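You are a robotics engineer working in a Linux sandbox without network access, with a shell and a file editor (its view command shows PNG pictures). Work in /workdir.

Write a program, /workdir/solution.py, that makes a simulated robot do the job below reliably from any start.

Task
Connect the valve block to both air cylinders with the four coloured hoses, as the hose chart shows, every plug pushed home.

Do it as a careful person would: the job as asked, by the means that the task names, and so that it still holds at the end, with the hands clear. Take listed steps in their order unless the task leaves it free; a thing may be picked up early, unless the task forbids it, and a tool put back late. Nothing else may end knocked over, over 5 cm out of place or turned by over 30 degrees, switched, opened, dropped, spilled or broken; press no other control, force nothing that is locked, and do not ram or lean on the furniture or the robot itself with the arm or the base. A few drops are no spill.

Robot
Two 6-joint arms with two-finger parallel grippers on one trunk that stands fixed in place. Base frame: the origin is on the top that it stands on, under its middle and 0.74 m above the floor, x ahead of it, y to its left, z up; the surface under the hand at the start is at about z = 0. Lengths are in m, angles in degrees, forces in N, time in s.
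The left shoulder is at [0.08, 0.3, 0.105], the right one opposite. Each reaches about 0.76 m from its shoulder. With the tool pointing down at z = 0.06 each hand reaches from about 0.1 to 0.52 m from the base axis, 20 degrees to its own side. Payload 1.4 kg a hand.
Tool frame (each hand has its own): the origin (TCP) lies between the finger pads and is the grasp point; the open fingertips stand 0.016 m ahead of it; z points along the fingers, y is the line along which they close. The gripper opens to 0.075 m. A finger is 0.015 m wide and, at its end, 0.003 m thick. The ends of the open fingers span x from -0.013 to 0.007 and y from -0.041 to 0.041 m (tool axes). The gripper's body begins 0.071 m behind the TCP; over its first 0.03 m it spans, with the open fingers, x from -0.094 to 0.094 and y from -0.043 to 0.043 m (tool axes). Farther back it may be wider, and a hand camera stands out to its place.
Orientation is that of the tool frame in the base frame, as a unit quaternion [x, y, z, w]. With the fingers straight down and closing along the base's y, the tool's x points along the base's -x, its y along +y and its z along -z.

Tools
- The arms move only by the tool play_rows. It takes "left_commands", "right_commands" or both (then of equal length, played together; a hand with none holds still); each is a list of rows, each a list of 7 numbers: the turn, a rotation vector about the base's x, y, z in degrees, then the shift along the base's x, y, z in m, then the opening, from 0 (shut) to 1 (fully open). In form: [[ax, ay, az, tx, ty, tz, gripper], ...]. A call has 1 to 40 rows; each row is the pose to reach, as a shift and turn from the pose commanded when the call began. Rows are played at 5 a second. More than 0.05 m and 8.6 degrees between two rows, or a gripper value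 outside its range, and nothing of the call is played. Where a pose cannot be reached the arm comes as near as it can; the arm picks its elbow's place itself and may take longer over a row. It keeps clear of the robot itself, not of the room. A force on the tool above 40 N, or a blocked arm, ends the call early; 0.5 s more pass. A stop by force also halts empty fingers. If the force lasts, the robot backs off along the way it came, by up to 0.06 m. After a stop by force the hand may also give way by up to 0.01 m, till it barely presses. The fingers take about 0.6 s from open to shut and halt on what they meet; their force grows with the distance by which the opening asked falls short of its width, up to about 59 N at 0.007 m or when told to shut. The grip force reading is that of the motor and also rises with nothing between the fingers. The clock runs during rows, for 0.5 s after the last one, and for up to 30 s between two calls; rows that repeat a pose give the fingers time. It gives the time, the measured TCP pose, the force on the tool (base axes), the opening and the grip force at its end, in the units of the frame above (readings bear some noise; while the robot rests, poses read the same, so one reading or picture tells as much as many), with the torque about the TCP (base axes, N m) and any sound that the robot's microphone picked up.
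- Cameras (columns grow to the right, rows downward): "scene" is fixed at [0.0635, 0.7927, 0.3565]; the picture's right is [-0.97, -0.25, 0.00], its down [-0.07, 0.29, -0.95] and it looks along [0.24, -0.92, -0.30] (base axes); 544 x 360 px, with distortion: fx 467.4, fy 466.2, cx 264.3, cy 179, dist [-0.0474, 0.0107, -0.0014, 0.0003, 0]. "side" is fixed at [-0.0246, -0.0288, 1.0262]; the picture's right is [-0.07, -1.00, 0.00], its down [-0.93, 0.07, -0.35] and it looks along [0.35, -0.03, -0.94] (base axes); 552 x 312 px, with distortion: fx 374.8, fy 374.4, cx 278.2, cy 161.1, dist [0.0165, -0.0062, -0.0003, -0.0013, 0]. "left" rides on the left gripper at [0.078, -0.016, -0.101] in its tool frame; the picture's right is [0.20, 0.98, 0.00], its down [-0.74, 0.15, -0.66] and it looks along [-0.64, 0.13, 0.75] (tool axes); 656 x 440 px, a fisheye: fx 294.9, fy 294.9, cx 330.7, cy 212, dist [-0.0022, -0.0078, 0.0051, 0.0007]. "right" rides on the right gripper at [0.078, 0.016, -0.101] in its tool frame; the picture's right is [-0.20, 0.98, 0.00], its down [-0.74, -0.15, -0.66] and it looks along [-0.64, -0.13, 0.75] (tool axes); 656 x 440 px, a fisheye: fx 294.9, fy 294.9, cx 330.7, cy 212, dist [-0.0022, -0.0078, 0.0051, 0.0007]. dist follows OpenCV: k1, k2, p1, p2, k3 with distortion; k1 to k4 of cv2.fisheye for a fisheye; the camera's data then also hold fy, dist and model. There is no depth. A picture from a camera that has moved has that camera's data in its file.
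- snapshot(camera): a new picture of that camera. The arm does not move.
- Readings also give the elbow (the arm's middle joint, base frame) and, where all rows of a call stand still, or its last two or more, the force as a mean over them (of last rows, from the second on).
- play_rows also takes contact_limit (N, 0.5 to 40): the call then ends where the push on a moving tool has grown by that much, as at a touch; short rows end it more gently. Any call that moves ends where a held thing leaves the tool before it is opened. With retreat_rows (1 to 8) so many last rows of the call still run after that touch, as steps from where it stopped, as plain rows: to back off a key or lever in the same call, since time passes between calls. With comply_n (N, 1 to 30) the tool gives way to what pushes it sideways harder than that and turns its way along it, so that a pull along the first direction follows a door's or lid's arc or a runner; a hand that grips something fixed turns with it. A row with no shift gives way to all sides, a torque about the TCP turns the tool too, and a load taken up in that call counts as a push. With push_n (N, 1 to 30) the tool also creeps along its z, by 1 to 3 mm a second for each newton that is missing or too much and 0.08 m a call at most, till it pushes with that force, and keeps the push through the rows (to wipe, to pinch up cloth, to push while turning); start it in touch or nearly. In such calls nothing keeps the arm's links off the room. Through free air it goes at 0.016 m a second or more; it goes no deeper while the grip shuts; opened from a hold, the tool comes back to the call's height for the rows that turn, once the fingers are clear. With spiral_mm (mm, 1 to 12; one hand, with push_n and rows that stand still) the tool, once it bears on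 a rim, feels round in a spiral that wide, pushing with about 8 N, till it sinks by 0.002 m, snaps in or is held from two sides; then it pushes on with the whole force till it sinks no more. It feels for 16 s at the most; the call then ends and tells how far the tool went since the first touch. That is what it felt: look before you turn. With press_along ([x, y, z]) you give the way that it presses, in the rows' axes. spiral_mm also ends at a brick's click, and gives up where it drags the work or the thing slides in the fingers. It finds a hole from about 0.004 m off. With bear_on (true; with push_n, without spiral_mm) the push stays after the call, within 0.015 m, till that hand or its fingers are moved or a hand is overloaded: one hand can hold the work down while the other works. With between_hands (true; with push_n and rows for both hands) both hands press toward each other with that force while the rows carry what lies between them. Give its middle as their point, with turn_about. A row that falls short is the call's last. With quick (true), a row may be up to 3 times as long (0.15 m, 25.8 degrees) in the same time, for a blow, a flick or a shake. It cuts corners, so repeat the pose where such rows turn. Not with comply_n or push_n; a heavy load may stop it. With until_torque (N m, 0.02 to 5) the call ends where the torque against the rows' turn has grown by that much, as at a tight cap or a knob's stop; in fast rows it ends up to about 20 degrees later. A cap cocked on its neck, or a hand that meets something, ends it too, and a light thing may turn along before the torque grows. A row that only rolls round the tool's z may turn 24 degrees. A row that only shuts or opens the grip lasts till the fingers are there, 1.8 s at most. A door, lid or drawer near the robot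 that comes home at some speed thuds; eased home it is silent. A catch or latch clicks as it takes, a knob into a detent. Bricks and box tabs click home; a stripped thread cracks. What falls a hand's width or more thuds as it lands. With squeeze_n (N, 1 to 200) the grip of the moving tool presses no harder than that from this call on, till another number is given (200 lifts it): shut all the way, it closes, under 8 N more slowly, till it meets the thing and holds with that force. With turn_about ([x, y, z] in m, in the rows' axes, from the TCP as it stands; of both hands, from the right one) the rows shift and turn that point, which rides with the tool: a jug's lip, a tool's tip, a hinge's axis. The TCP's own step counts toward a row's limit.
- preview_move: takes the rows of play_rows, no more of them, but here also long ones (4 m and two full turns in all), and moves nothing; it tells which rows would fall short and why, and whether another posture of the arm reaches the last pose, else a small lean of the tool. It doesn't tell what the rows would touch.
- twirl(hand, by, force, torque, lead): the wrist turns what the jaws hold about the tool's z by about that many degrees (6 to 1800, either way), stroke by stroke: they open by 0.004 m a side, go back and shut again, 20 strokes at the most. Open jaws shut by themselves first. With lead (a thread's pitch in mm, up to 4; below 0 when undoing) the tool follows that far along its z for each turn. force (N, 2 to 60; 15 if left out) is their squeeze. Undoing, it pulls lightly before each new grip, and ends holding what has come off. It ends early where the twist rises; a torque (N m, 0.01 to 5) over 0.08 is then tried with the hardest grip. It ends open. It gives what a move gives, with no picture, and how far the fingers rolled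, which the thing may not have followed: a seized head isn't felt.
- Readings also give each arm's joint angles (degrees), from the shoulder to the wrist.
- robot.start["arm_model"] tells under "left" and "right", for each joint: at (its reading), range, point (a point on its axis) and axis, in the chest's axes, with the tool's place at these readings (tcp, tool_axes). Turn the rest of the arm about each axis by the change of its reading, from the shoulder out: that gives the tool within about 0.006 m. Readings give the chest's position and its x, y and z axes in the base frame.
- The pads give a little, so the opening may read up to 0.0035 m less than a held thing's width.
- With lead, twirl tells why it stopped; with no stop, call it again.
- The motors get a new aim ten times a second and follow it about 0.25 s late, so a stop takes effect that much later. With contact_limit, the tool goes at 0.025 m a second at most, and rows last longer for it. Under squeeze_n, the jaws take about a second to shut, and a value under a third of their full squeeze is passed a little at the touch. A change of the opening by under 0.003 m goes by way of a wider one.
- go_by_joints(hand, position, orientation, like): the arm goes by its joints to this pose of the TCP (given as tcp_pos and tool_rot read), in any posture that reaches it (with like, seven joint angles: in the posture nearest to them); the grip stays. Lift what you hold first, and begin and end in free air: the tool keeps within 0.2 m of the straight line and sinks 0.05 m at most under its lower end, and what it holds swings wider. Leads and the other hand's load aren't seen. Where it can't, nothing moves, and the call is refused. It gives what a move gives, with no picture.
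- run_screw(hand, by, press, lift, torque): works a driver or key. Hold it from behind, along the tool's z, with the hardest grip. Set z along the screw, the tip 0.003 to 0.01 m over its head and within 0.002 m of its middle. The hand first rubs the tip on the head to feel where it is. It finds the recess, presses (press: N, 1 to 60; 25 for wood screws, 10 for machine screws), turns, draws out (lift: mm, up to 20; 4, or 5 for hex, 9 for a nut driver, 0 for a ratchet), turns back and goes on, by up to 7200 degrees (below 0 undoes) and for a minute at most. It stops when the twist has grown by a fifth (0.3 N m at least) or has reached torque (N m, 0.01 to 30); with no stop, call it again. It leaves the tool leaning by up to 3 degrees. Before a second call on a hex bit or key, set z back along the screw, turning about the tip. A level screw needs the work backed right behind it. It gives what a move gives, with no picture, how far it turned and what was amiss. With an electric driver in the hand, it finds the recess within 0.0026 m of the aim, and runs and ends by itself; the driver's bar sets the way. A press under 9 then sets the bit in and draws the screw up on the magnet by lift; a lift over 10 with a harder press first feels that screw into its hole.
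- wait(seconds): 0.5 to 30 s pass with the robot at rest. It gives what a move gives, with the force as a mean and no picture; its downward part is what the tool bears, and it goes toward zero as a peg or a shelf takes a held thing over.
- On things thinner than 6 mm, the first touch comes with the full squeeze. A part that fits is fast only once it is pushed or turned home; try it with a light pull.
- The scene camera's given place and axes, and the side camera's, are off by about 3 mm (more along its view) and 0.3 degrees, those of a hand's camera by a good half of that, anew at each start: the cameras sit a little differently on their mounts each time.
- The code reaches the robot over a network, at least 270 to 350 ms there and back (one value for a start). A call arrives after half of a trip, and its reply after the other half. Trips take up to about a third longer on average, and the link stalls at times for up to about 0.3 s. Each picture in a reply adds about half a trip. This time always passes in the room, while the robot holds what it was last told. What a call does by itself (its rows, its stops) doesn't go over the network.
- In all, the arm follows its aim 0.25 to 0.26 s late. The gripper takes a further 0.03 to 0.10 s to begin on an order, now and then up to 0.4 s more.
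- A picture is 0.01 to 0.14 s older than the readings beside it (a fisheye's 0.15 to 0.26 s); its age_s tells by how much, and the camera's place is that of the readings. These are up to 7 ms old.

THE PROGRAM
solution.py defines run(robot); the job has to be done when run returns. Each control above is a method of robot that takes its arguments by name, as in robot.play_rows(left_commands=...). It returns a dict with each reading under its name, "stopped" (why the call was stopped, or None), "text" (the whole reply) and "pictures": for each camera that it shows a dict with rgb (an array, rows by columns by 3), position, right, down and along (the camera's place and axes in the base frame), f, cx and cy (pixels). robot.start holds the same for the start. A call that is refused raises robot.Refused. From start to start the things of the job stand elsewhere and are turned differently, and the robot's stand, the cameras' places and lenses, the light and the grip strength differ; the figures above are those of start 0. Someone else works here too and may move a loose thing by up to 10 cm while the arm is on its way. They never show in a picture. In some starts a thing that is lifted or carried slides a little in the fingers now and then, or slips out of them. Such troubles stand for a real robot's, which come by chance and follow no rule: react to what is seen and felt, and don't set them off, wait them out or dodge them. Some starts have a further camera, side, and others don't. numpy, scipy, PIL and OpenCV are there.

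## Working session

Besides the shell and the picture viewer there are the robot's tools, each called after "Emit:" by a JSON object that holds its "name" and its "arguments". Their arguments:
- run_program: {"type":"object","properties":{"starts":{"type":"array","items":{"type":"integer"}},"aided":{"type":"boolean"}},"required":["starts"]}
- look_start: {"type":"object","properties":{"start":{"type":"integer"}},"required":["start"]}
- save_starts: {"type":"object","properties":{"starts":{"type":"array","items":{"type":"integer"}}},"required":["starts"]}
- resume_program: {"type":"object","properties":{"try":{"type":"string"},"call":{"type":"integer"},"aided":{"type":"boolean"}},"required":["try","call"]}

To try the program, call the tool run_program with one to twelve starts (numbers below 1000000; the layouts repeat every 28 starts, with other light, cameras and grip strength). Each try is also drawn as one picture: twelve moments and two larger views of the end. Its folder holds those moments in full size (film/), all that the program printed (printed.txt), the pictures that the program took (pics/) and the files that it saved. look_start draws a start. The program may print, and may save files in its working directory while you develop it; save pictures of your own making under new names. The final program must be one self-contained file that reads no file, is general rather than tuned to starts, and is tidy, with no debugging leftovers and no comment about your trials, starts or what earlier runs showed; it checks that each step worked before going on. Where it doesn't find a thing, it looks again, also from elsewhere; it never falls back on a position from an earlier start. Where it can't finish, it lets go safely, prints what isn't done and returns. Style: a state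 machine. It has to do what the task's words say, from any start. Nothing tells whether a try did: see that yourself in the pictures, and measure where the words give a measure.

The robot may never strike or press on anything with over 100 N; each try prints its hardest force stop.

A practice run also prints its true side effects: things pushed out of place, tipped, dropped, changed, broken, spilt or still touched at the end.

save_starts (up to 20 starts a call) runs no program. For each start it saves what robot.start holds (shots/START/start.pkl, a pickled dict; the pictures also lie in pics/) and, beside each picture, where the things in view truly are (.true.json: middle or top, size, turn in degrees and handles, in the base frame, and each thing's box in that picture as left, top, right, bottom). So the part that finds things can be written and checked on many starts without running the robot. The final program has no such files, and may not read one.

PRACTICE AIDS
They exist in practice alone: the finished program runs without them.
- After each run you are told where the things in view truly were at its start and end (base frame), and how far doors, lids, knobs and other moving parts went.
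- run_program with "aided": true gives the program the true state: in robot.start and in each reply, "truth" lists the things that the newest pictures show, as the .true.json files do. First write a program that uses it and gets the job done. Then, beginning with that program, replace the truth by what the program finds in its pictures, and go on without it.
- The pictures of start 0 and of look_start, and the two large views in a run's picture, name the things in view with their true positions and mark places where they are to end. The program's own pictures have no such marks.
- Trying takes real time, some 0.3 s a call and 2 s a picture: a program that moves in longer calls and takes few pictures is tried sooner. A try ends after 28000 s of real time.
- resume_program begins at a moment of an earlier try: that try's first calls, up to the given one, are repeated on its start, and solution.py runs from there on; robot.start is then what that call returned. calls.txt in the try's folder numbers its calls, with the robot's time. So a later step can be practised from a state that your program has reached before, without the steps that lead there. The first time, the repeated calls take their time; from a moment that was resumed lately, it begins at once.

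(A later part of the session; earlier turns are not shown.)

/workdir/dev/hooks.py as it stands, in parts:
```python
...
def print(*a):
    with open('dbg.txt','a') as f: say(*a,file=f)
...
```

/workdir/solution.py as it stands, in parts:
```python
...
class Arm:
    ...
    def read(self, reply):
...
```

Emit:
{"name": "run_program", "arguments": {"starts": [3072,3073,3074,3075,3076,3077,3078,3079,3080,3081,3082,3083], "aided": false}}

```text
start 3072: the program ran to its end; ended at 908 s after 434 calls; force stops 0; side effects: none; picture: runs/054_start3072/film.png
truly, at the start (base frame, m): yellow air hose middle [0.162, 0.17, 0.003]; yellow hose plug middle [0.245, 0.246, 0.008], turned -69.0 degrees; yellow hose plug middle [0.274, 0.171, 0.008], turned -69.0 degrees; blue air hose middle [0.216, 0.038, 0.003]; blue hose plug middle [0.298, 0.114, 0.008], turned -68.0 degrees; blue hose plug middle [0.329, 0.04, 0.008], turned -68.0 degrees; black air hose middle [0.254, -0.098, 0.003]; black hose plug middle [0.347, -0.035, 0.008], turned -77.0 degrees; black hose plug middle [0.365, -0.113, 0.008], turned -77.0 degrees; red air hose middle [0.253, -0.267, 0.003]; red hose plug middle [0.329, -0.184, 0.008], turned -63.0 degrees; red hose plug middle [0.365, -0.255, 0.008], turned -63.0 degrees; small yellow cylinder middle [0.31, 0.385, 0.035], turned -83.0 degrees; small yellow cylinder middle [0.385, 0.475, 0.035], turned -88.0 degrees; small yellow cylinder middle [0.215, 0.385, 0.035], turned -96.0 degrees; small yellow cylinder middle [0.29, 0.475, 0.035], turned -93.0 degrees
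truly, at the end (base frame, m): yellow air hose middle [0.306, -0.108, 0.023]; yellow hose plug middle [0.398, -0.008, 0.036], turned -90.0 degrees; yellow hose plug middle [0.398, -0.215, 0.036], turned -90.0 degrees; blue air hose middle [0.307, 0.132, 0.018]; blue hose plug middle [0.398, 0.235, 0.036], turned -90.0 degrees; blue hose plug middle [0.398, 0.028, 0.036], turned -90.0 degrees; black air hose middle [0.295, -0.089, 0.017]; black hose plug middle [0.398, -0.044, 0.036], turned -90.0 degrees; black hose plug middle [0.398, -0.135, 0.036], turned -90.0 degrees; red air hose middle [0.295, 0.109, 0.018]; red hose plug middle [0.398, 0.155, 0.036], turned -90.0 degrees; red hose plug middle [0.398, 0.064, 0.036], turned -90.0 degrees; small yellow cylinder middle [0.215, 0.385, 0.035], turned -96.0 degrees; small yellow cylinder middle [0.31, 0.385, 0.035], turned -83.0 degrees; small yellow cylinder middle [0.195, 0.475, 0.035], turned -86.0 degrees; small yellow cylinder middle [0.29, 0.475, 0.035], turned -93.0 degrees

start 3073: the program ran to its end; ended at 1174 s after 551 calls; force stops 1, the hardest at 40 N; side effects: none; picture: runs/054_start3073/film.png
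truly, at the start (base frame, m): yellow air hose middle [0.184, 0.259, 0.003]; yellow hose plug middle [0.297, 0.266, 0.008], turned -107.0 degrees; yellow hose plug middle [0.273, 0.19, 0.008], turned -107.0 degrees; blue air hose middle [0.162, -0.069, 0.004]; blue hose plug middle [0.237, 0.011, 0.007], turned -64.0 degrees; blue hose plug middle [0.278, -0.061, 0.007], turned -70.0 degrees; black air hose middle [0.239, -0.041, 0.005]; black hose plug middle [0.336, 0.021, 0.008], turned -81.0 degrees; black hose plug middle [0.349, -0.058, 0.008], turned -81.0 degrees; red air hose middle [0.113, -0.093, 0.003]; red hose plug middle [0.217, -0.052, 0.008], turned -86.0 degrees; red hose plug middle [0.219, -0.128, 0.008], turned -88.0 degrees; small yellow cylinder middle [0.31, 0.385, 0.035], turned -83.0 degrees; small yellow cylinder middle [0.385, 0.475, 0.035], turned -88.0 degrees; small yellow cylinder middle [0.215, 0.385, 0.035], turned -96.0 degrees; small yellow cylinder middle [0.29, 0.475, 0.035], turned -93.0 degrees
truly, at the end (base frame, m): yellow air hose middle [0.306, -0.11, 0.024]; yellow hose plug middle [0.398, -0.008, 0.036], turned -90.0 degrees; yellow hose plug middle [0.398, -0.215, 0.036], turned -90.0 degrees; blue air hose middle [0.314, 0.119, 0.02]; blue hose plug middle [0.398, 0.235, 0.036], turned -89.0 degrees; blue hose plug middle [0.398, 0.028, 0.036], turned -91.0 degrees; black air hose middle [0.295, -0.095, 0.019]; black hose plug middle [0.398, -0.044, 0.036], turned -90.0 degrees; black hose plug middle [0.398, -0.135, 0.036], turned -90.0 degrees; red air hose middle [0.305, 0.101, 0.016]; red hose plug middle [0.398, 0.155, 0.036], turned -90.0 degrees; red hose plug middle [0.398, 0.064, 0.036], turned -90.0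 degrees; small yellow cylinder middle [0.215, 0.385, 0.035], turned -96.0 degrees; small yellow cylinder middle [0.31, 0.385, 0.035], turned -83.0 degrees; small yellow cylinder middle [0.195, 0.475, 0.035], turned -86.0 degrees; small yellow cylinder middle [0.29, 0.475, 0.035], turned -93.0 degrees

start 3074: the program ran to its end; ended at 922 s after 451 calls; force stops 0; side effects: none; picture: runs/054_start3074/film.png
truly, at the start (base frame, m): yellow air hose middle [0.187, 0.197, 0.003]; yellow hose plug middle [0.299, 0.187, 0.008], turned -116.0 degrees; yellow hose plug middle [0.264, 0.115, 0.008], turned -116.0 degrees; blue air hose middle [0.247, -0.083, 0.005]; blue hose plug middle [0.367, -0.083, 0.007], turned -109.0 degrees; blue hose plug middle [0.32, -0.168, 0.007], turned -115.0 degrees; black air hose middle [0.216, -0.164, 0.003]; black hose plug middle [0.32, -0.116, 0.008], turned -88.0 degrees; black hose plug middle [0.323, -0.203, 0.008], turned -89.0 degrees; red air hose middle [0.244, -0.384, 0.003]; red hose plug middle [0.335, -0.317, 0.008], turned -74.0 degrees; red hose plug middle [0.356, -0.394, 0.008], turned -74.0 degrees; small yellow cylinder middle [0.385, 0.375, 0.035], turned -88.0 degrees; small yellow cylinder middle [0.31, 0.285, 0.035], turned -83.0 degrees; small yellow cylinder middle [0.29, 0.375, 0.035], turned -93.0 degrees; small yellow cylinder middle [0.215, 0.285, 0.035], turned -96.0 degrees
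truly, at the end (base frame, m): yellow air hose middle [0.305, -0.21, 0.022]; yellow hose plug middle [0.398, -0.108, 0.036], turned -90.0 degrees; yellow hose plug middle [0.398, -0.315, 0.036], turned -90.0 degrees; blue air hose middle [0.306, 0.032, 0.018]; blue hose plug middle [0.398, 0.135, 0.036], turned -90.0 degrees; blue hose plug middle [0.398, -0.072, 0.036], turned -90.0 degrees; black air hose middle [0.295, -0.193, 0.017]; black hose plug middle [0.398, -0.144, 0.036], turned -90.0 degrees; black hose plug middle [0.398, -0.235, 0.036], turned -90.0 degrees; red air hose middle [0.297, 0.022, 0.018]; red hose plug middle [0.398, 0.055, 0.036], turned -90.0 degrees; red hose plug middle [0.398, -0.036, 0.036], turned -90.0 degrees; small yellow cylinder middle [0.195, 0.375, 0.035], turned -86.0 degrees; small yellow cylinder middle [0.29, 0.375, 0.035], turned -93.0 degrees; small yellow cylinder middle [0.215, 0.285, 0.035], turned -96.0 degrees; small yellow cylinder middle [0.31, 0.285, 0.035], turned -83.0 degrees

start 3075: the program ran to its end; ended at 963 s after 471 calls; force stops 0; side effects: none; picture: runs/054_start3075/film.png
truly, at the start (base frame, m): yellow air hose middle [0.241, 0.221, 0.003]; yellow hose plug middle [0.348, 0.256, 0.008], turned -93.0 degrees; yellow hose plug middle [0.344, 0.176, 0.008], turned -93.0 degrees; blue air hose middle [0.193, 0.056, 0.003]; blue hose plug middle [0.265, 0.143, 0.008], turned -60.0 degrees; blue hose plug middle [0.305, 0.074, 0.008], turned -60.0 degrees; black air hose middle [0.239, -0.029, 0.003]; black hose plug middle [0.35, -0.011, 0.008], turned -102.0 degrees; black hose plug middle [0.334, -0.089, 0.008], turned -102.0 degrees; red air hose middle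 [0.183, -0.22, 0.003]; red hose plug middle [0.27, -0.149, 0.008], turned -72.0 degrees; red hose plug middle [0.295, -0.224, 0.008], turned -71.0 degrees; small yellow cylinder middle [0.31, 0.385, 0.035], turned -83.0 degrees; small yellow cylinder middle [0.385, 0.475, 0.035], turned -88.0 degrees; small yellow cylinder middle [0.215, 0.385, 0.035], turned -96.0 degrees; small yellow cylinder middle [0.29, 0.475, 0.035], turned -93.0 degrees
truly, at the end (base frame, m): yellow air hose middle [0.305, -0.111, 0.022]; yellow hose plug middle [0.398, -0.008, 0.036], turned -90.0 degrees; yellow hose plug middle [0.398, -0.215, 0.036], turned -90.0 degrees; blue air hose middle [0.306, 0.132, 0.018]; blue hose plug middle [0.398, 0.235, 0.036], turned -89.0 degrees; blue hose plug middle [0.398, 0.028, 0.036], turned -90.0 degrees; black air hose middle [0.295, -0.087, 0.017]; black hose plug middle [0.398, -0.044, 0.036], turned -90.0 degrees; black hose plug middle [0.398, -0.135, 0.036], turned -90.0 degrees; red air hose middle [0.295, 0.111, 0.018]; red hose plug middle [0.398, 0.155, 0.036], turned -90.0 degrees; red hose plug middle [0.398, 0.064, 0.036], turned -90.0 degrees; small yellow cylinder middle [0.215, 0.385, 0.035], turned -96.0 degrees; small yellow cylinder middle [0.31, 0.385, 0.035], turned -83.0 degrees; small yellow cylinder middle [0.195, 0.475, 0.035], turned -86.0 degrees; small yellow cylinder middle [0.29, 0.475, 0.035], turned -93.0 degrees

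start 3076: the program ran to its end; ended at 1081 s after 494 calls; force stops 0; side effects: none; picture: runs/054_start3076/film.png
truly, at the start (base frame, m): yellow air hose middle [0.183, 0.246, 0.003]; yellow hose plug middle [0.296, 0.252, 0.008], turned -108.0 degrees; yellow hose plug middle [0.271, 0.176, 0.008], turned -108.0 degrees; blue air hose middle [0.244, -0.01, 0.004]; blue hose plug middle [0.347, 0.013, 0.008], turned -92.0 degrees; blue hose plug middle [0.345, -0.067, 0.008], turned -92.0 degrees; black air hose middle [0.182, 0.051, 0.003]; black hose plug middle [0.286, 0.094, 0.008], turned -88.0 degrees; black hose plug middle [0.289, 0.014, 0.008], turned -89.0 degrees; red air hose middle [0.175, -0.158, 0.003]; red hose plug middle [0.287, -0.168, 0.008], turned -116.0 degrees; red hose plug middle [0.252, -0.24, 0.008], turned -116.0 degrees; small yellow cylinder middle [0.31, 0.385, 0.035], turned -83.0 degrees; small yellow cylinder middle [0.385, 0.475, 0.035], turned -88.0 degrees; small yellow cylinder middle [0.215, 0.385, 0.035], turned -96.0 degrees; small yellow cylinder middle [0.29, 0.475, 0.035], turned -93.0 degrees
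truly, at the end (base frame, m): yellow air hose middle [0.305, -0.11, 0.023]; yellow hose plug middle [0.398, -0.008, 0.036], turned -90.0 degrees; yellow hose plug middle [0.398, -0.215, 0.036], turned -91.0 degrees; blue air hose middle [0.309, 0.139, 0.016]; blue hose plug middle [0.398, 0.235, 0.036], turned -90.0 degrees; blue hose plug middle [0.398, 0.028, 0.036], turned -90.0 degrees; black air hose middle [0.295, -0.089, 0.018]; black hose plug middle [0.398, -0.044, 0.036], turned -90.0 degrees; black hose plug middle [0.398, -0.135, 0.036], turned -91.0 degrees; red air hose middle [0.295, 0.111, 0.018]; red hose plug middle [0.398, 0.155, 0.036], turned -90.0 degrees; red hose plug middle [0.398, 0.064, 0.036], turned -90.0 degrees; small yellow cylinder middle [0.215, 0.385, 0.035], turned -96.0 degrees; small yellow cylinder middle [0.31, 0.385, 0.035], turned -83.0 degrees; small yellow cylinder middle [0.29, 0.475, 0.035], turned -93.0 degrees; small yellow cylinder middle [0.385, 0.475, 0.035], turned -88.0 degrees

start 3077: the program ran to its end; ended at 1119 s after 515 calls; force stops 0; side effects: none; picture: runs/054_start3077/film.png
truly, at the start (base frame, m): yellow air hose middle [0.169, 0.151, 0.003]; yellow hose plug middle [0.247, 0.233, 0.008], turned -65.0 degrees; yellow hose plug middle [0.281, 0.161, 0.008], turned -65.0 degrees; blue air hose middle [0.155, -0.038, 0.004]; blue hose plug middle [0.253, 0.018, 0.008], turned -81.0 degrees; blue hose plug middle [0.265, -0.061, 0.008], turned -82.0 degrees; black air hose middle [0.25, 0.041, 0.003]; black hose plug middle [0.362, 0.059, 0.008], turned -102.0 degrees; black hose plug middle [0.345, -0.019, 0.008], turned -102.0 degrees; red air hose middle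 [0.252, -0.053, 0.003]; red hose plug middle [0.364, -0.066, 0.008], turned -117.0 degrees; red hose plug middle [0.327, -0.137, 0.008], turned -117.0 degrees; small yellow cylinder middle [0.31, 0.385, 0.035], turned -83.0 degrees; small yellow cylinder middle [0.385, 0.475, 0.035], turned -88.0 degrees; small yellow cylinder middle [0.215, 0.385, 0.035], turned -96.0 degrees; small yellow cylinder middle [0.29, 0.475, 0.035], turned -93.0 degrees
truly, at the end (base frame, m): yellow air hose middle [0.307, -0.108, 0.018]; yellow hose plug middle [0.398, -0.008, 0.036], turned -90.0 degrees; yellow hose plug middle [0.398, -0.215, 0.036], turned -90.0 degrees; blue air hose middle [0.307, 0.132, 0.018]; blue hose plug middle [0.398, 0.235, 0.036], turned -90.0 degrees; blue hose plug middle [0.398, 0.028, 0.036], turned -90.0 degrees; black air hose middle [0.295, -0.087, 0.018]; black hose plug middle [0.397, -0.044, 0.036], turned -90.0 degrees; black hose plug middle [0.398, -0.135, 0.036], turned -90.0 degrees; red air hose middle [0.295, 0.11, 0.018]; red hose plug middle [0.398, 0.155, 0.036], turned -90.0 degrees; red hose plug middle [0.398, 0.064, 0.036], turned -90.0 degrees; small yellow cylinder middle [0.215, 0.385, 0.035], turned -96.0 degrees; small yellow cylinder middle [0.31, 0.385, 0.035], turned -83.0 degrees; small yellow cylinder middle [0.195, 0.475, 0.035], turned -86.0 degrees; small yellow cylinder middle [0.29, 0.475, 0.035], turned -93.0 degrees

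start 3078: the program ran to its end; ended at 838 s after 394 calls; force stops 0; side effects: none; picture: runs/054_start3078/film.png
truly, at the start (base frame, m): yellow air hose middle [0.193, 0.24, 0.003]; yellow hose plug middle [0.302, 0.269, 0.008], turned -96.0 degrees; yellow hose plug middle [0.294, 0.19, 0.008], turned -96.0 degrees; blue air hose middle [0.166, 0.024, 0.004]; blue hose plug middle [0.279, 0.023, 0.007], turned -111.0 degrees; blue hose plug middle [0.251, -0.051, 0.007], turned -112.0 degrees; black air hose middle [0.198, -0.025, 0.003]; black hose plug middle [0.311, -0.037, 0.008], turned -117.0 degrees; black hose plug middle [0.275, -0.108, 0.008], turned -117.0 degrees; red air hose middle [0.198, -0.263, 0.003]; red hose plug middle [0.267, -0.175, 0.008], turned -59.0 degrees; red hose plug middle [0.308, -0.243, 0.008], turned -59.0 degrees; small yellow cylinder middle [0.31, 0.385, 0.035], turned -83.0 degrees; small yellow cylinder middle [0.385, 0.475, 0.035], turned -88.0 degrees; small yellow cylinder middle [0.215, 0.385, 0.035], turned -96.0 degrees; small yellow cylinder middle [0.29, 0.475, 0.035], turned -93.0 degrees
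truly, at the end (base frame, m): yellow air hose middle [0.305, -0.11, 0.022]; yellow hose plug middle [0.398, -0.008, 0.036], turned -90.0 degrees; yellow hose plug middle [0.398, -0.215, 0.036], turned -90.0 degrees; blue air hose middle [0.307, 0.132, 0.018]; blue hose plug middle [0.398, 0.235, 0.036], turned -90.0 degrees; blue hose plug middle [0.398, 0.028, 0.036], turned -89.0 degrees; black air hose middle [0.295, -0.089, 0.017]; black hose plug middle [0.398, -0.044, 0.036], turned -90.0 degrees; black hose plug middle [0.398, -0.135, 0.036], turned -90.0 degrees; red air hose middle [0.295, 0.11, 0.018]; red hose plug middle [0.398, 0.155, 0.036], turned -90.0 degrees; red hose plug middle [0.398, 0.064, 0.036], turned -90.0 degrees; small yellow cylinder middle [0.215, 0.385, 0.035], turned -96.0 degrees; small yellow cylinder middle [0.31, 0.385, 0.035], turned -83.0 degrees; small yellow cylinder middle [0.195, 0.475, 0.035], turned -86.0 degrees; small yellow cylinder middle [0.29, 0.475, 0.035], turned -93.0 degrees

start 3079: the program ran to its end; ended at 938 s after 440 calls; force stops 0; side effects: none; picture: runs/054_start3079/film.png
truly, at the start (base frame, m): yellow air hose middle [0.188, 0.254, 0.003]; yellow hose plug middle [0.301, 0.259, 0.008], turned -109.0 degrees; yellow hose plug middle [0.275, 0.183, 0.008], turned -109.0 degrees; blue air hose middle [0.169, 0.079, 0.003]; blue hose plug middle [0.272, 0.125, 0.008], turned -87.0 degrees; blue hose plug middle [0.276, 0.045, 0.008], turned -87.0 degrees; black air hose middle [0.223, -0.048, 0.003]; black hose plug middle [0.331, -0.017, 0.008], turned -95.0 degrees; black hose plug middle [0.325, -0.096, 0.008], turned -95.0 degrees; red air hose middle [0.221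, -0.271, 0.003]; red hose plug middle [0.298, -0.188, 0.008], turned -64.0 degrees; red hose plug middle [0.333, -0.26, 0.008], turned -64.0 degrees; small yellow cylinder middle [0.31, 0.385, 0.035], turned -83.0 degrees; small yellow cylinder middle [0.385, 0.475, 0.035], turned -88.0 degrees; small yellow cylinder middle [0.215, 0.385, 0.035], turned -96.0 degrees; small yellow cylinder middle [0.29, 0.475, 0.035], turned -93.0 degrees
truly, at the end (base frame, m): yellow air hose middle [0.307, -0.111, 0.023]; yellow hose plug middle [0.398, -0.008, 0.036], turned -90.0 degrees; yellow hose plug middle [0.398, -0.215, 0.036], turned -90.0 degrees; blue air hose middle [0.307, 0.132, 0.018]; blue hose plug middle [0.398, 0.235, 0.036], turned -90.0 degrees; blue hose plug middle [0.398, 0.028, 0.036], turned -90.0 degrees; black air hose middle [0.295, -0.092, 0.017]; black hose plug middle [0.398, -0.044, 0.036], turned -90.0 degrees; black hose plug middle [0.398, -0.135, 0.036], turned -90.0 degrees; red air hose middle [0.295, 0.11, 0.018]; red hose plug middle [0.398, 0.155, 0.036], turned -90.0 degrees; red hose plug middle [0.398, 0.064, 0.036], turned -90.0 degrees; small yellow cylinder middle [0.215, 0.385, 0.035], turned -96.0 degrees; small yellow cylinder middle [0.31, 0.385, 0.035], turned -83.0 degrees; small yellow cylinder middle [0.195, 0.475, 0.035], turned -86.0 degrees; small yellow cylinder middle [0.29, 0.475, 0.035], turned -93.0 degrees

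start 3080: the program ran to its end; ended at 808 s after 390 calls; force stops 0; side effects: none; picture: runs/054_start3080/film.png
truly, at the start (base frame, m): yellow air hose middle [0.218, 0.183, 0.003]; yellow hose plug middle [0.329, 0.164, 0.008], turned -121.0 degrees; yellow hose plug middle [0.288, 0.095, 0.008], turned -121.0 degrees; blue air hose middle [0.285, -0.012, 0.003]; blue hose plug middle [0.398, -0.003, 0.008], turned -106.0 degrees; blue hose plug middle [0.376, -0.08, 0.008], turned -106.0 degrees; black air hose middle [0.304, -0.148, 0.003]; black hose plug middle [0.414, -0.12, 0.008], turned -97.0 degrees; black hose plug middle [0.405, -0.199, 0.008], turned -97.0 degrees; red air hose middle [0.191, -0.303, 0.003]; red hose plug middle [0.281, -0.235, 0.008], turned -74.0 degrees; red hose plug middle [0.303, -0.312, 0.008], turned -74.0 degrees; small yellow cylinder middle [0.36, 0.285, 0.035], turned -83.0 degrees; small yellow cylinder middle [0.435, 0.375, 0.035], turned -88.0 degrees; small yellow cylinder middle [0.34, 0.375, 0.035], turned -93.0 degrees; small yellow cylinder middle [0.265, 0.285, 0.035], turned -96.0 degrees
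truly, at the end (base frame, m): yellow air hose middle [0.355, -0.211, 0.022]; yellow hose plug middle [0.448, -0.108, 0.036], turned -90.0 degrees; yellow hose plug middle [0.448, -0.315, 0.036], turned -90.0 degrees; blue air hose middle [0.357, 0.032, 0.018]; blue hose plug middle [0.448, 0.135, 0.036], turned -90.0 degrees; blue hose plug middle [0.448, -0.072, 0.036], turned -90.0 degrees; black air hose middle [0.345, -0.189, 0.017]; black hose plug middle [0.448, -0.144, 0.036], turned -90.0 degrees; black hose plug middle [0.448, -0.235, 0.036], turned -90.0 degrees; red air hose middle [0.345, 0.011, 0.018]; red hose plug middle [0.448, 0.055, 0.036], turned -91.0 degrees; red hose plug middle [0.448, -0.036, 0.036], turned -90.0 degrees; small yellow cylinder middle [0.245, 0.375, 0.035], turned -86.0 degrees; small yellow cylinder middle [0.265, 0.285, 0.035], turned -96.0 degrees; small yellow cylinder middle [0.34, 0.375, 0.035], turned -93.0 degrees; small yellow cylinder middle [0.36, 0.285, 0.035], turned -83.0 degrees

start 3081: the program ran to its end; ended at 1137 s after 533 calls; force stops 0; side effects: none; picture: runs/054_start3081/film.png
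truly, at the start (base frame, m): yellow air hose middle [0.175, 0.202, 0.003]; yellow hose plug middle [0.279, 0.245, 0.008], turned -88.0 degrees; yellow hose plug middle [0.281, 0.165, 0.008], turned -88.0 degrees; blue air hose middle [0.156, -0.039, 0.003]; blue hose plug middle [0.261, 0.004, 0.008], turned -89.0 degrees; blue hose plug middle [0.262, -0.079, 0.008], turned -90.0 degrees; black air hose middle [0.246, 0.036, 0.003]; black hose plug middle [0.357, 0.057, 0.008], turned -100.0 degrees; black hose plug middle [0.343, -0.022, 0.008], turned -100.0 degrees; red air hose middle [0.17, -0.218, 0.003]; red hose plug middle [0.254, -0.142, 0.008], turned -69.0 degrees; red hose plug middle [0.283, -0.217, 0.008], turned -69.0 degrees; small yellow cylinder middle [0.31, 0.385, 0.035], turned -83.0 degrees; small yellow cylinder middle [0.385, 0.475, 0.035], turned -88.0 degrees; small yellow cylinder middle [0.215, 0.385, 0.035], turned -96.0 degrees; small yellow cylinder middle [0.29, 0.475, 0.035], turned -93.0 degrees
truly, at the end (base frame, m): yellow air hose middle [0.305, -0.11, 0.023]; yellow hose plug middle [0.398, -0.008, 0.036], turned -90.0 degrees; yellow hose plug middle [0.398, -0.215, 0.036], turned -90.0 degrees; blue air hose middle [0.306, 0.132, 0.017]; blue hose plug middle [0.398, 0.235, 0.036], turned -90.0 degrees; blue hose plug middle [0.398, 0.028, 0.036], turned -90.0 degrees; black air hose middle [0.295, -0.083, 0.018]; black hose plug middle [0.397, -0.044, 0.036], turned -90.0 degrees; black hose plug middle [0.398, -0.135, 0.036], turned -90.0 degrees; red air hose middle [0.295, 0.111, 0.018]; red hose plug middle [0.398, 0.155, 0.036], turned -90.0 degrees; red hose plug middle [0.398, 0.064, 0.036], turned -90.0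 degrees; small yellow cylinder middle [0.215, 0.385, 0.035], turned -96.0 degrees; small yellow cylinder middle [0.31, 0.385, 0.035], turned -83.0 degrees; small yellow cylinder middle [0.195, 0.475, 0.035], turned -86.0 degrees; small yellow cylinder middle [0.29, 0.475, 0.035], turned -93.0 degrees

start 3082: the program ran to its end; ended at 832 s after 392 calls; force stops 0; side effects: none; picture: runs/054_start3082/film.png
truly, at the start (base frame, m): yellow air hose middle [0.261, 0.265, 0.003]; yellow hose plug middle [0.363, 0.312, 0.008], turned -86.0 degrees; yellow hose plug middle [0.369, 0.232, 0.008], turned -86.0 degrees; blue air hose middle [0.218, 0.085, 0.003]; blue hose plug middle [0.315, 0.142, 0.008], turned -80.0 degrees; blue hose plug middle [0.329, 0.064, 0.008], turned -80.0 degrees; black air hose middle [0.193, -0.041, 0.003]; black hose plug middle [0.303, -0.016, 0.008], turned -98.0 degrees; black hose plug middle [0.291, -0.095, 0.008], turned -98.0 degrees; red air hose middle [0.179, -0.26, 0.003]; red hose plug middle [0.236, -0.163, 0.008], turned -51.0 degrees; red hose plug middle [0.286, -0.225, 0.008], turned -51.0 degrees; small yellow cylinder middle [0.31, 0.385, 0.035], turned -83.0 degrees; small yellow cylinder middle [0.385, 0.475, 0.035], turned -88.0 degrees; small yellow cylinder middle [0.215, 0.385, 0.035], turned -96.0 degrees; small yellow cylinder middle [0.29, 0.475, 0.035], turned -93.0 degrees
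truly, at the end (base frame, m): yellow air hose middle [0.305, -0.111, 0.023]; yellow hose plug middle [0.398, -0.008, 0.036], turned -90.0 degrees; yellow hose plug middle [0.398, -0.215, 0.036], turned -90.0 degrees; blue air hose middle [0.307, 0.131, 0.018]; blue hose plug middle [0.398, 0.235, 0.036], turned -90.0 degrees; blue hose plug middle [0.398, 0.028, 0.036], turned -90.0 degrees; black air hose middle [0.295, -0.089, 0.018]; black hose plug middle [0.398, -0.044, 0.036], turned -90.0 degrees; black hose plug middle [0.398, -0.135, 0.036], turned -90.0 degrees; red air hose middle [0.295, 0.11, 0.018]; red hose plug middle [0.398, 0.155, 0.036], turned -90.0 degrees; red hose plug middle [0.398, 0.064, 0.036], turned -90.0 degrees; small yellow cylinder middle [0.215, 0.385, 0.035], turned -96.0 degrees; small yellow cylinder middle [0.31, 0.385, 0.035], turned -83.0 degrees; small yellow cylinder middle [0.195, 0.475, 0.035], turned -86.0 degrees; small yellow cylinder middle [0.29, 0.475, 0.035], turned -93.0 degrees

start 3083: the program ran to its end; ended at 1021 s after 470 calls; force stops 0; side effects: none; picture: runs/054_start3083/film.png
truly, at the start (base frame, m): yellow air hose middle [0.176, 0.265, 0.003]; yellow hose plug middle [0.289, 0.273, 0.008], turned -107.0 degrees; yellow hose plug middle [0.266, 0.197, 0.008], turned -107.0 degrees; blue air hose middle [0.199, 0.099, 0.003]; blue hose plug middle [0.308, 0.121, 0.008], turned -99.0 degrees; blue hose plug middle [0.297, 0.034, 0.008], turned -104.0 degrees; black air hose middle [0.252, 0.021, 0.004]; black hose plug middle [0.362, 0.039, 0.007], turned -105.0 degrees; black hose plug middle [0.348, -0.041, 0.007], turned -100.0 degrees; red air hose middle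 [0.226, -0.27, 0.003]; red hose plug middle [0.306, -0.191, 0.008], turned -66.0 degrees; red hose plug middle [0.338, -0.264, 0.008], turned -66.0 degrees; small yellow cylinder middle [0.31, 0.385, 0.035], turned -83.0 degrees; small yellow cylinder middle [0.385, 0.475, 0.035], turned -88.0 degrees; small yellow cylinder middle [0.215, 0.385, 0.035], turned -96.0 degrees; small yellow cylinder middle [0.29, 0.475, 0.035], turned -93.0 degrees
truly, at the end (base frame, m): yellow air hose middle [0.305, -0.111, 0.023]; yellow hose plug middle [0.398, -0.008, 0.036], turned -90.0 degrees; yellow hose plug middle [0.398, -0.215, 0.036], turned -90.0 degrees; blue air hose middle [0.307, 0.132, 0.018]; blue hose plug middle [0.398, 0.235, 0.036], turned -90.0 degrees; blue hose plug middle [0.398, 0.028, 0.036], turned -90.0 degrees; black air hose middle [0.295, -0.092, 0.017]; black hose plug middle [0.398, -0.044, 0.036], turned -90.0 degrees; black hose plug middle [0.398, -0.135, 0.036], turned -90.0 degrees; red air hose middle [0.295, 0.111, 0.02]; red hose plug middle [0.398, 0.155, 0.036], turned -90.0 degrees; red hose plug middle [0.398, 0.064, 0.036], turned -90.0 degrees; small yellow cylinder middle [0.215, 0.385, 0.035], turned -96.0 degrees; small yellow cylinder middle [0.31, 0.385, 0.035], turned -83.0 degrees; small yellow cylinder middle [0.195, 0.475, 0.035], turned -86.0 degrees; small yellow cylinder middle [0.29, 0.475, 0.035], turned -93.0 degrees
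```

```bash
cd /workdir; cat runs/053_*/printed.txt runs/054_*/printed.txt | wc -c; grep -v -E "^[0-9]+ [0-9.]+ s (play_rows|snapshot)$" runs/054_start3073/calls.txt | head; ls runs/054_start3073/film | tr '\n' ' '; grep -B12 -A4 -i "force" runs/039_start2107/dbg.txt | grep -v " look " | cut -c1-170 | tr -s ' ' | head -24
```

```text
0
00_0s.png 01_44s.png 02_85s.png 03_138s.png 04_199s.png 05_285s.png 06_399s.png 07_552s.png 08_762s.png 09_893s.png 10_1046s.png 11_1174s.png  tip [6.8, 0.4, -0.1]
 push 14 17.0mm True
 pull 10.0mm
 port A 0.98 13.2mm
PLUGS C42A red(-58,-215,-1|0.85) red(-54,-295,0|0.92) yel(-118,264,-15|0.99) yel(-198,156,-40|0.93) {} {'red': [3.3, 19.5], 'yellow': [1.5, 8.5, 8.6]}
 hover ([-57.8, -214.2, 7.5] 0.83 0.90) 2 [-0.0, 0.4, 0.0]
 down [-0.9, 0.1, -0.4]
 ## 172 381.6 stopped in row 1 (right hand): the force on the tool passed its limit at 40 N (the readings are from after the stop); the commanded pose is now the measur
 grip 21.1mm
 EXC grasp Lost
 RESYNC True [ 0.3 -0.4 0.1 -0.4 0.1 0.7]
```

View /workdir/runs/054_start3073/film.png

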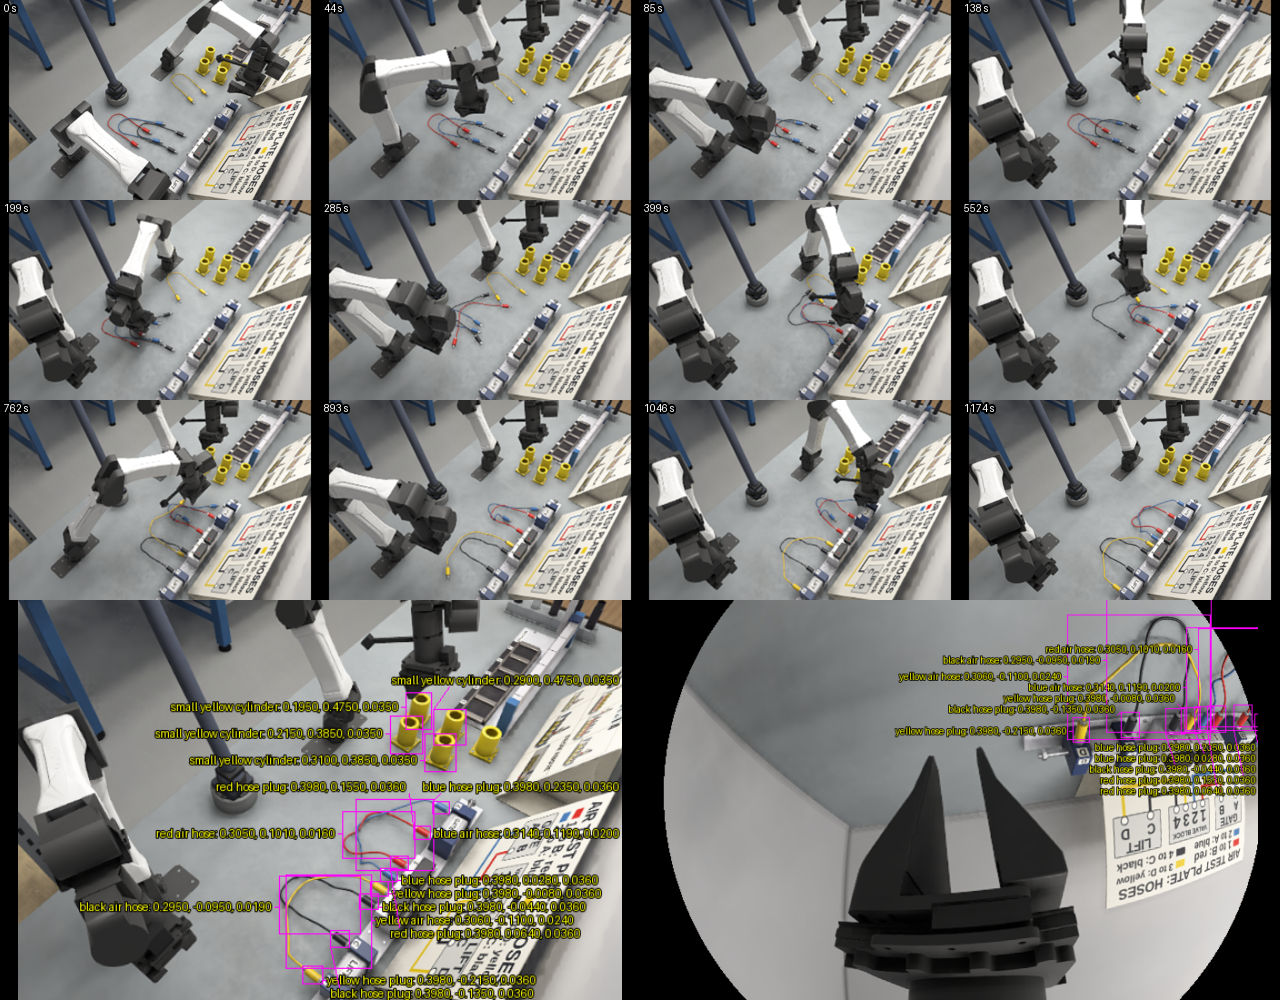

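Emit:
{"name": "run_program", "arguments": {"starts": [3084,3085,3086,3087], "aided": false}}

```text
start 3084: the program ran to its end; ended at 836 s after 398 calls; force stops 0; side effects: none; picture: runs/055_start3084/film.png
truly, at the start (base frame, m): yellow air hose middle [0.345, 0.31, 0.004]; yellow hose plug middle [0.457, 0.293, 0.008], turned -120.0 degrees; yellow hose plug middle [0.417, 0.223, 0.008], turned -120.0 degrees; blue air hose middle [0.397, 0.204, 0.003]; blue hose plug middle [0.491, 0.142, 0.008], turned -144.0 degrees; blue hose plug middle [0.426, 0.095, 0.008], turned -144.0 degrees; black air hose middle [0.252, 0.079, 0.003]; black hose plug middle [0.364, 0.062, 0.008], turned -120.0 degrees; black hose plug middle [0.324, -0.008, 0.008], turned -120.0 degrees; red air hose middle [0.167, 0.058, 0.005]; red hose plug middle [0.277, 0.034, 0.007], turned -122.0 degrees; red hose plug middle [0.234, -0.032, 0.007], turned -123.0 degrees; small yellow cylinder middle [0.566, 0.403, 0.035], turned -141.0 degrees; small yellow cylinder middle [0.633, 0.336, 0.035], turned -128.0 degrees; small yellow cylinder middle [0.615, 0.481, 0.035], turned -131.0 degrees; small yellow cylinder middle [0.682, 0.414, 0.035], turned -138.0 degrees
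truly, at the end (base frame, m): yellow air hose middle [0.282, -0.01, 0.023]; yellow hose plug middle [0.417, -0.004, 0.036], turned -135.0 degrees; yellow hose plug middle [0.271, -0.151, 0.036], turned -134.0 degrees; blue air hose middle [0.45, 0.157, 0.018]; blue hose plug middle [0.589, 0.168, 0.036], turned -135.0 degrees; blue hose plug middle [0.443, 0.021, 0.036], turned -135.0 degrees; black air hose middle [0.285, 0.01, 0.018]; black hose plug middle [0.392, -0.03, 0.036], turned -135.0 degrees; black hose plug middle [0.327, -0.094, 0.036], turned -135.0 degrees; red air hose middle [0.428, 0.153, 0.019]; red hose plug middle [0.532, 0.111, 0.036], turned -135.0 degrees; red hose plug middle [0.468, 0.047, 0.036], turned -135.0 degrees; small yellow cylinder middle [0.566, 0.403, 0.035], turned -141.0 degrees; small yellow cylinder middle [0.615, 0.481, 0.035], turned -131.0 degrees; small yellow cylinder middle [0.633, 0.336, 0.035], turned -128.0 degrees

start 3085: the program ran to its end; ended at 843 s after 417 calls; force stops 0; side effects: none; picture: runs/055_start3085/film.png
truly, at the start (base frame, m): yellow air hose middle [0.241, 0.252, 0.003]; yellow hose plug middle [0.354, 0.255, 0.008], turned -109.0 degrees; yellow hose plug middle [0.327, 0.18, 0.008], turned -109.0 degrees; blue air hose middle [0.196, 0.061, 0.003]; blue hose plug middle [0.3, 0.104, 0.008], turned -88.0 degrees; blue hose plug middle [0.303, 0.024, 0.008], turned -88.0 degrees; black air hose middle [0.202, -0.074, 0.003]; black hose plug middle [0.29, -0.033, 0.008], turned -70.0 degrees; black hose plug middle [0.317, -0.108, 0.008], turned -70.0 degrees; red air hose middle [0.131, -0.13, 0.003]; red hose plug middle [0.242, -0.145, 0.008], turned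 -119.0 degrees; red hose plug middle [0.204, -0.215, 0.008], turned -119.0 degrees; small yellow cylinder middle [0.31, 0.385, 0.035], turned -83.0 degrees; small yellow cylinder middle [0.385, 0.475, 0.035], turned -88.0 degrees; small yellow cylinder middle [0.215, 0.385, 0.035], turned -96.0 degrees; small yellow cylinder middle [0.29, 0.475, 0.035], turned -93.0 degrees
truly, at the end (base frame, m): yellow air hose middle [0.306, -0.11, 0.021]; yellow hose plug middle [0.398, -0.008, 0.036], turned -90.0 degrees; yellow hose plug middle [0.398, -0.215, 0.036], turned -90.0 degrees; blue air hose middle [0.307, 0.132, 0.018]; blue hose plug middle [0.398, 0.235, 0.036], turned -90.0 degrees; blue hose plug middle [0.398, 0.028, 0.036], turned -90.0 degrees; black air hose middle [0.302, -0.061, 0.018]; black hose plug middle [0.398, -0.044, 0.036], turned -90.0 degrees; black hose plug middle [0.398, -0.135, 0.036], turned -90.0 degrees; red air hose middle [0.294, 0.109, 0.018]; red hose plug middle [0.397, 0.155, 0.036], turned -89.0 degrees; red hose plug middle [0.398, 0.064, 0.036], turned -90.0 degrees; small yellow cylinder middle [0.215, 0.385, 0.035], turned -96.0 degrees; small yellow cylinder middle [0.31, 0.385, 0.035], turned -83.0 degrees; small yellow cylinder middle [0.195, 0.475, 0.035], turned -86.0 degrees; small yellow cylinder middle [0.29, 0.475, 0.035], turned -93.0 degrees

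start 3086: the program ran to its end; ended at 949 s after 464 calls; force stops 0; side effects: none; picture: runs/055_start3086/film.png
truly, at the start (base frame, m): yellow air hose middle [0.243, 0.146, 0.003]; yellow hose plug middle [0.357, 0.159, 0.008], turned -104.0 degrees; yellow hose plug middle [0.333, 0.082, 0.008], turned -102.0 degrees; blue air hose middle [0.219, 0.08, 0.004]; blue hose plug middle [0.325, 0.119, 0.007], turned -90.0 degrees; blue hose plug middle [0.325, 0.039, 0.007], turned -90.0 degrees; black air hose middle [0.242, -0.035, 0.003]; black hose plug middle [0.354, -0.04, 0.008], turned -113.0 degrees; black hose plug middle [0.323, -0.113, 0.008], turned -113.0 degrees; red air hose middle [0.233, -0.225, 0.003]; red hose plug middle [0.327, -0.163, 0.008], turned -77.0 degrees; red hose plug middle [0.345, -0.241, 0.008], turned -77.0 degrees; small yellow cylinder middle [0.31, 0.385, 0.035], turned -83.0 degrees; small yellow cylinder middle [0.385, 0.475, 0.035], turned -88.0 degrees; small yellow cylinder middle [0.215, 0.385, 0.035], turned -96.0 degrees; small yellow cylinder middle [0.29, 0.475, 0.035], turned -93.0 degrees
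truly, at the end (base frame, m): yellow air hose middle [0.305, -0.11, 0.023]; yellow hose plug middle [0.398, -0.008, 0.036], turned -90.0 degrees; yellow hose plug middle [0.398, -0.215, 0.036], turned -90.0 degrees; blue air hose middle [0.307, 0.132, 0.018]; blue hose plug middle [0.398, 0.235, 0.036], turned -90.0 degrees; blue hose plug middle [0.398, 0.028, 0.036], turned -90.0 degrees; black air hose middle [0.295, -0.093, 0.018]; black hose plug middle [0.398, -0.044, 0.036], turned -90.0 degrees; black hose plug middle [0.398, -0.135, 0.036], turned -90.0 degrees; red air hose middle [0.295, 0.117, 0.018]; red hose plug middle [0.398, 0.155, 0.036], turned -90.0 degrees; red hose plug middle [0.398, 0.064, 0.036], turned -90.0 degrees; small yellow cylinder middle [0.215, 0.385, 0.035], turned -96.0 degrees; small yellow cylinder middle [0.31, 0.385, 0.035], turned -83.0 degrees; small yellow cylinder middle [0.195, 0.475, 0.035], turned -86.0 degrees; small yellow cylinder middle [0.29, 0.475, 0.035], turned -93.0 degrees

start 3087: the program ran to its end; ended at 1047 s after 484 calls; force stops 0; side effects: none; picture: runs/055_start3087/film.png
truly, at the start (base frame, m): yellow air hose middle [0.195, 0.244, 0.003]; yellow hose plug middle [0.304, 0.275, 0.008], turned -95.0 degrees; yellow hose plug middle [0.296, 0.195, 0.008], turned -95.0 degrees; blue air hose middle [0.204, 0.082, 0.003]; blue hose plug middle [0.307, 0.128, 0.008], turned -87.0 degrees; blue hose plug middle [0.312, 0.048, 0.008], turned -87.0 degrees; black air hose middle [0.219, -0.014, 0.003]; black hose plug middle [0.332, -0.012, 0.008], turned -110.0 degrees; black hose plug middle [0.305, -0.087, 0.008], turned -110.0 degrees; red air hose middle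 [0.248, -0.249, 0.003]; red hose plug middle [0.351, -0.204, 0.008], turned -87.0 degrees; red hose plug middle [0.355, -0.283, 0.008], turned -87.0 degrees; small yellow cylinder middle [0.31, 0.385, 0.035], turned -83.0 degrees; small yellow cylinder middle [0.385, 0.475, 0.035], turned -88.0 degrees; small yellow cylinder middle [0.215, 0.385, 0.035], turned -96.0 degrees; small yellow cylinder middle [0.29, 0.475, 0.035], turned -93.0 degrees
truly, at the end (base frame, m): yellow air hose middle [0.305, -0.11, 0.023]; yellow hose plug middle [0.398, -0.008, 0.036], turned -90.0 degrees; yellow hose plug middle [0.398, -0.215, 0.036], turned -90.0 degrees; blue air hose middle [0.306, 0.131, 0.018]; blue hose plug middle [0.398, 0.235, 0.036], turned -90.0 degrees; blue hose plug middle [0.398, 0.028, 0.036], turned -90.0 degrees; black air hose middle [0.295, -0.09, 0.017]; black hose plug middle [0.398, -0.044, 0.036], turned -90.0 degrees; black hose plug middle [0.398, -0.135, 0.036], turned -90.0 degrees; red air hose middle [0.295, 0.11, 0.018]; red hose plug middle [0.398, 0.155, 0.036], turned -90.0 degrees; red hose plug middle [0.398, 0.064, 0.036], turned -90.0 degrees; small yellow cylinder middle [0.215, 0.385, 0.035], turned -96.0 degrees; small yellow cylinder middle [0.31, 0.385, 0.035], turned -83.0 degrees; small yellow cylinder middle [0.195, 0.475, 0.035], turned -86.0 degrees; small yellow cylinder middle [0.29, 0.475, 0.035], turned -93.0 degrees
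```

```bash
cd /workdir; md5sum solution.py bak/solution_053.py runs/055_start3087/solution.py; cat runs/05[345]_*/printed.txt | wc -c; grep -n -E "^(import|from) " solution.py; grep -n -E "open\(|pickle|truth|print\(|note\(" solution.py
```

```text
1bd3495750a1079a918ef28185be5c49  solution.py
1bd3495750a1079a918ef28185be5c49  bak/solution_053.py
1bd3495750a1079a918ef28185be5c49  runs/055_start3087/solution.py
0
7:from collections import Counter
8:from contextlib import suppress
9:from dataclasses import dataclass
10:from enum import Enum, auto
11:from functools import cached_property
12:from itertools import combinations, groupby, permutations
14:import cv2
15:import numpy as np
16:from scipy.sparse.csgraph import minimum_spanning_tree, shortest_path
17:from scipy.spatial.transform import Rotation
1974:                print(f"Not done: the {colour} hose is not home in port {port}.")
```

```bash
cd /workdir && md5sum solution.py bak/solution_053.py && wc -l solution.py && python3 -c "import ast;ast.parse(open('solution.py').read());print('parses')" && grep -nE "open\(|pickle|imwrite|np\.save|np\.load|truth|\.true\.json" solution.py | head
```

```text
1bd3495750a1079a918ef28185be5c49  solution.py
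1bd3495750a1079a918ef28185be5c49  bak/solution_053.py
1978 solution.py
parses
```

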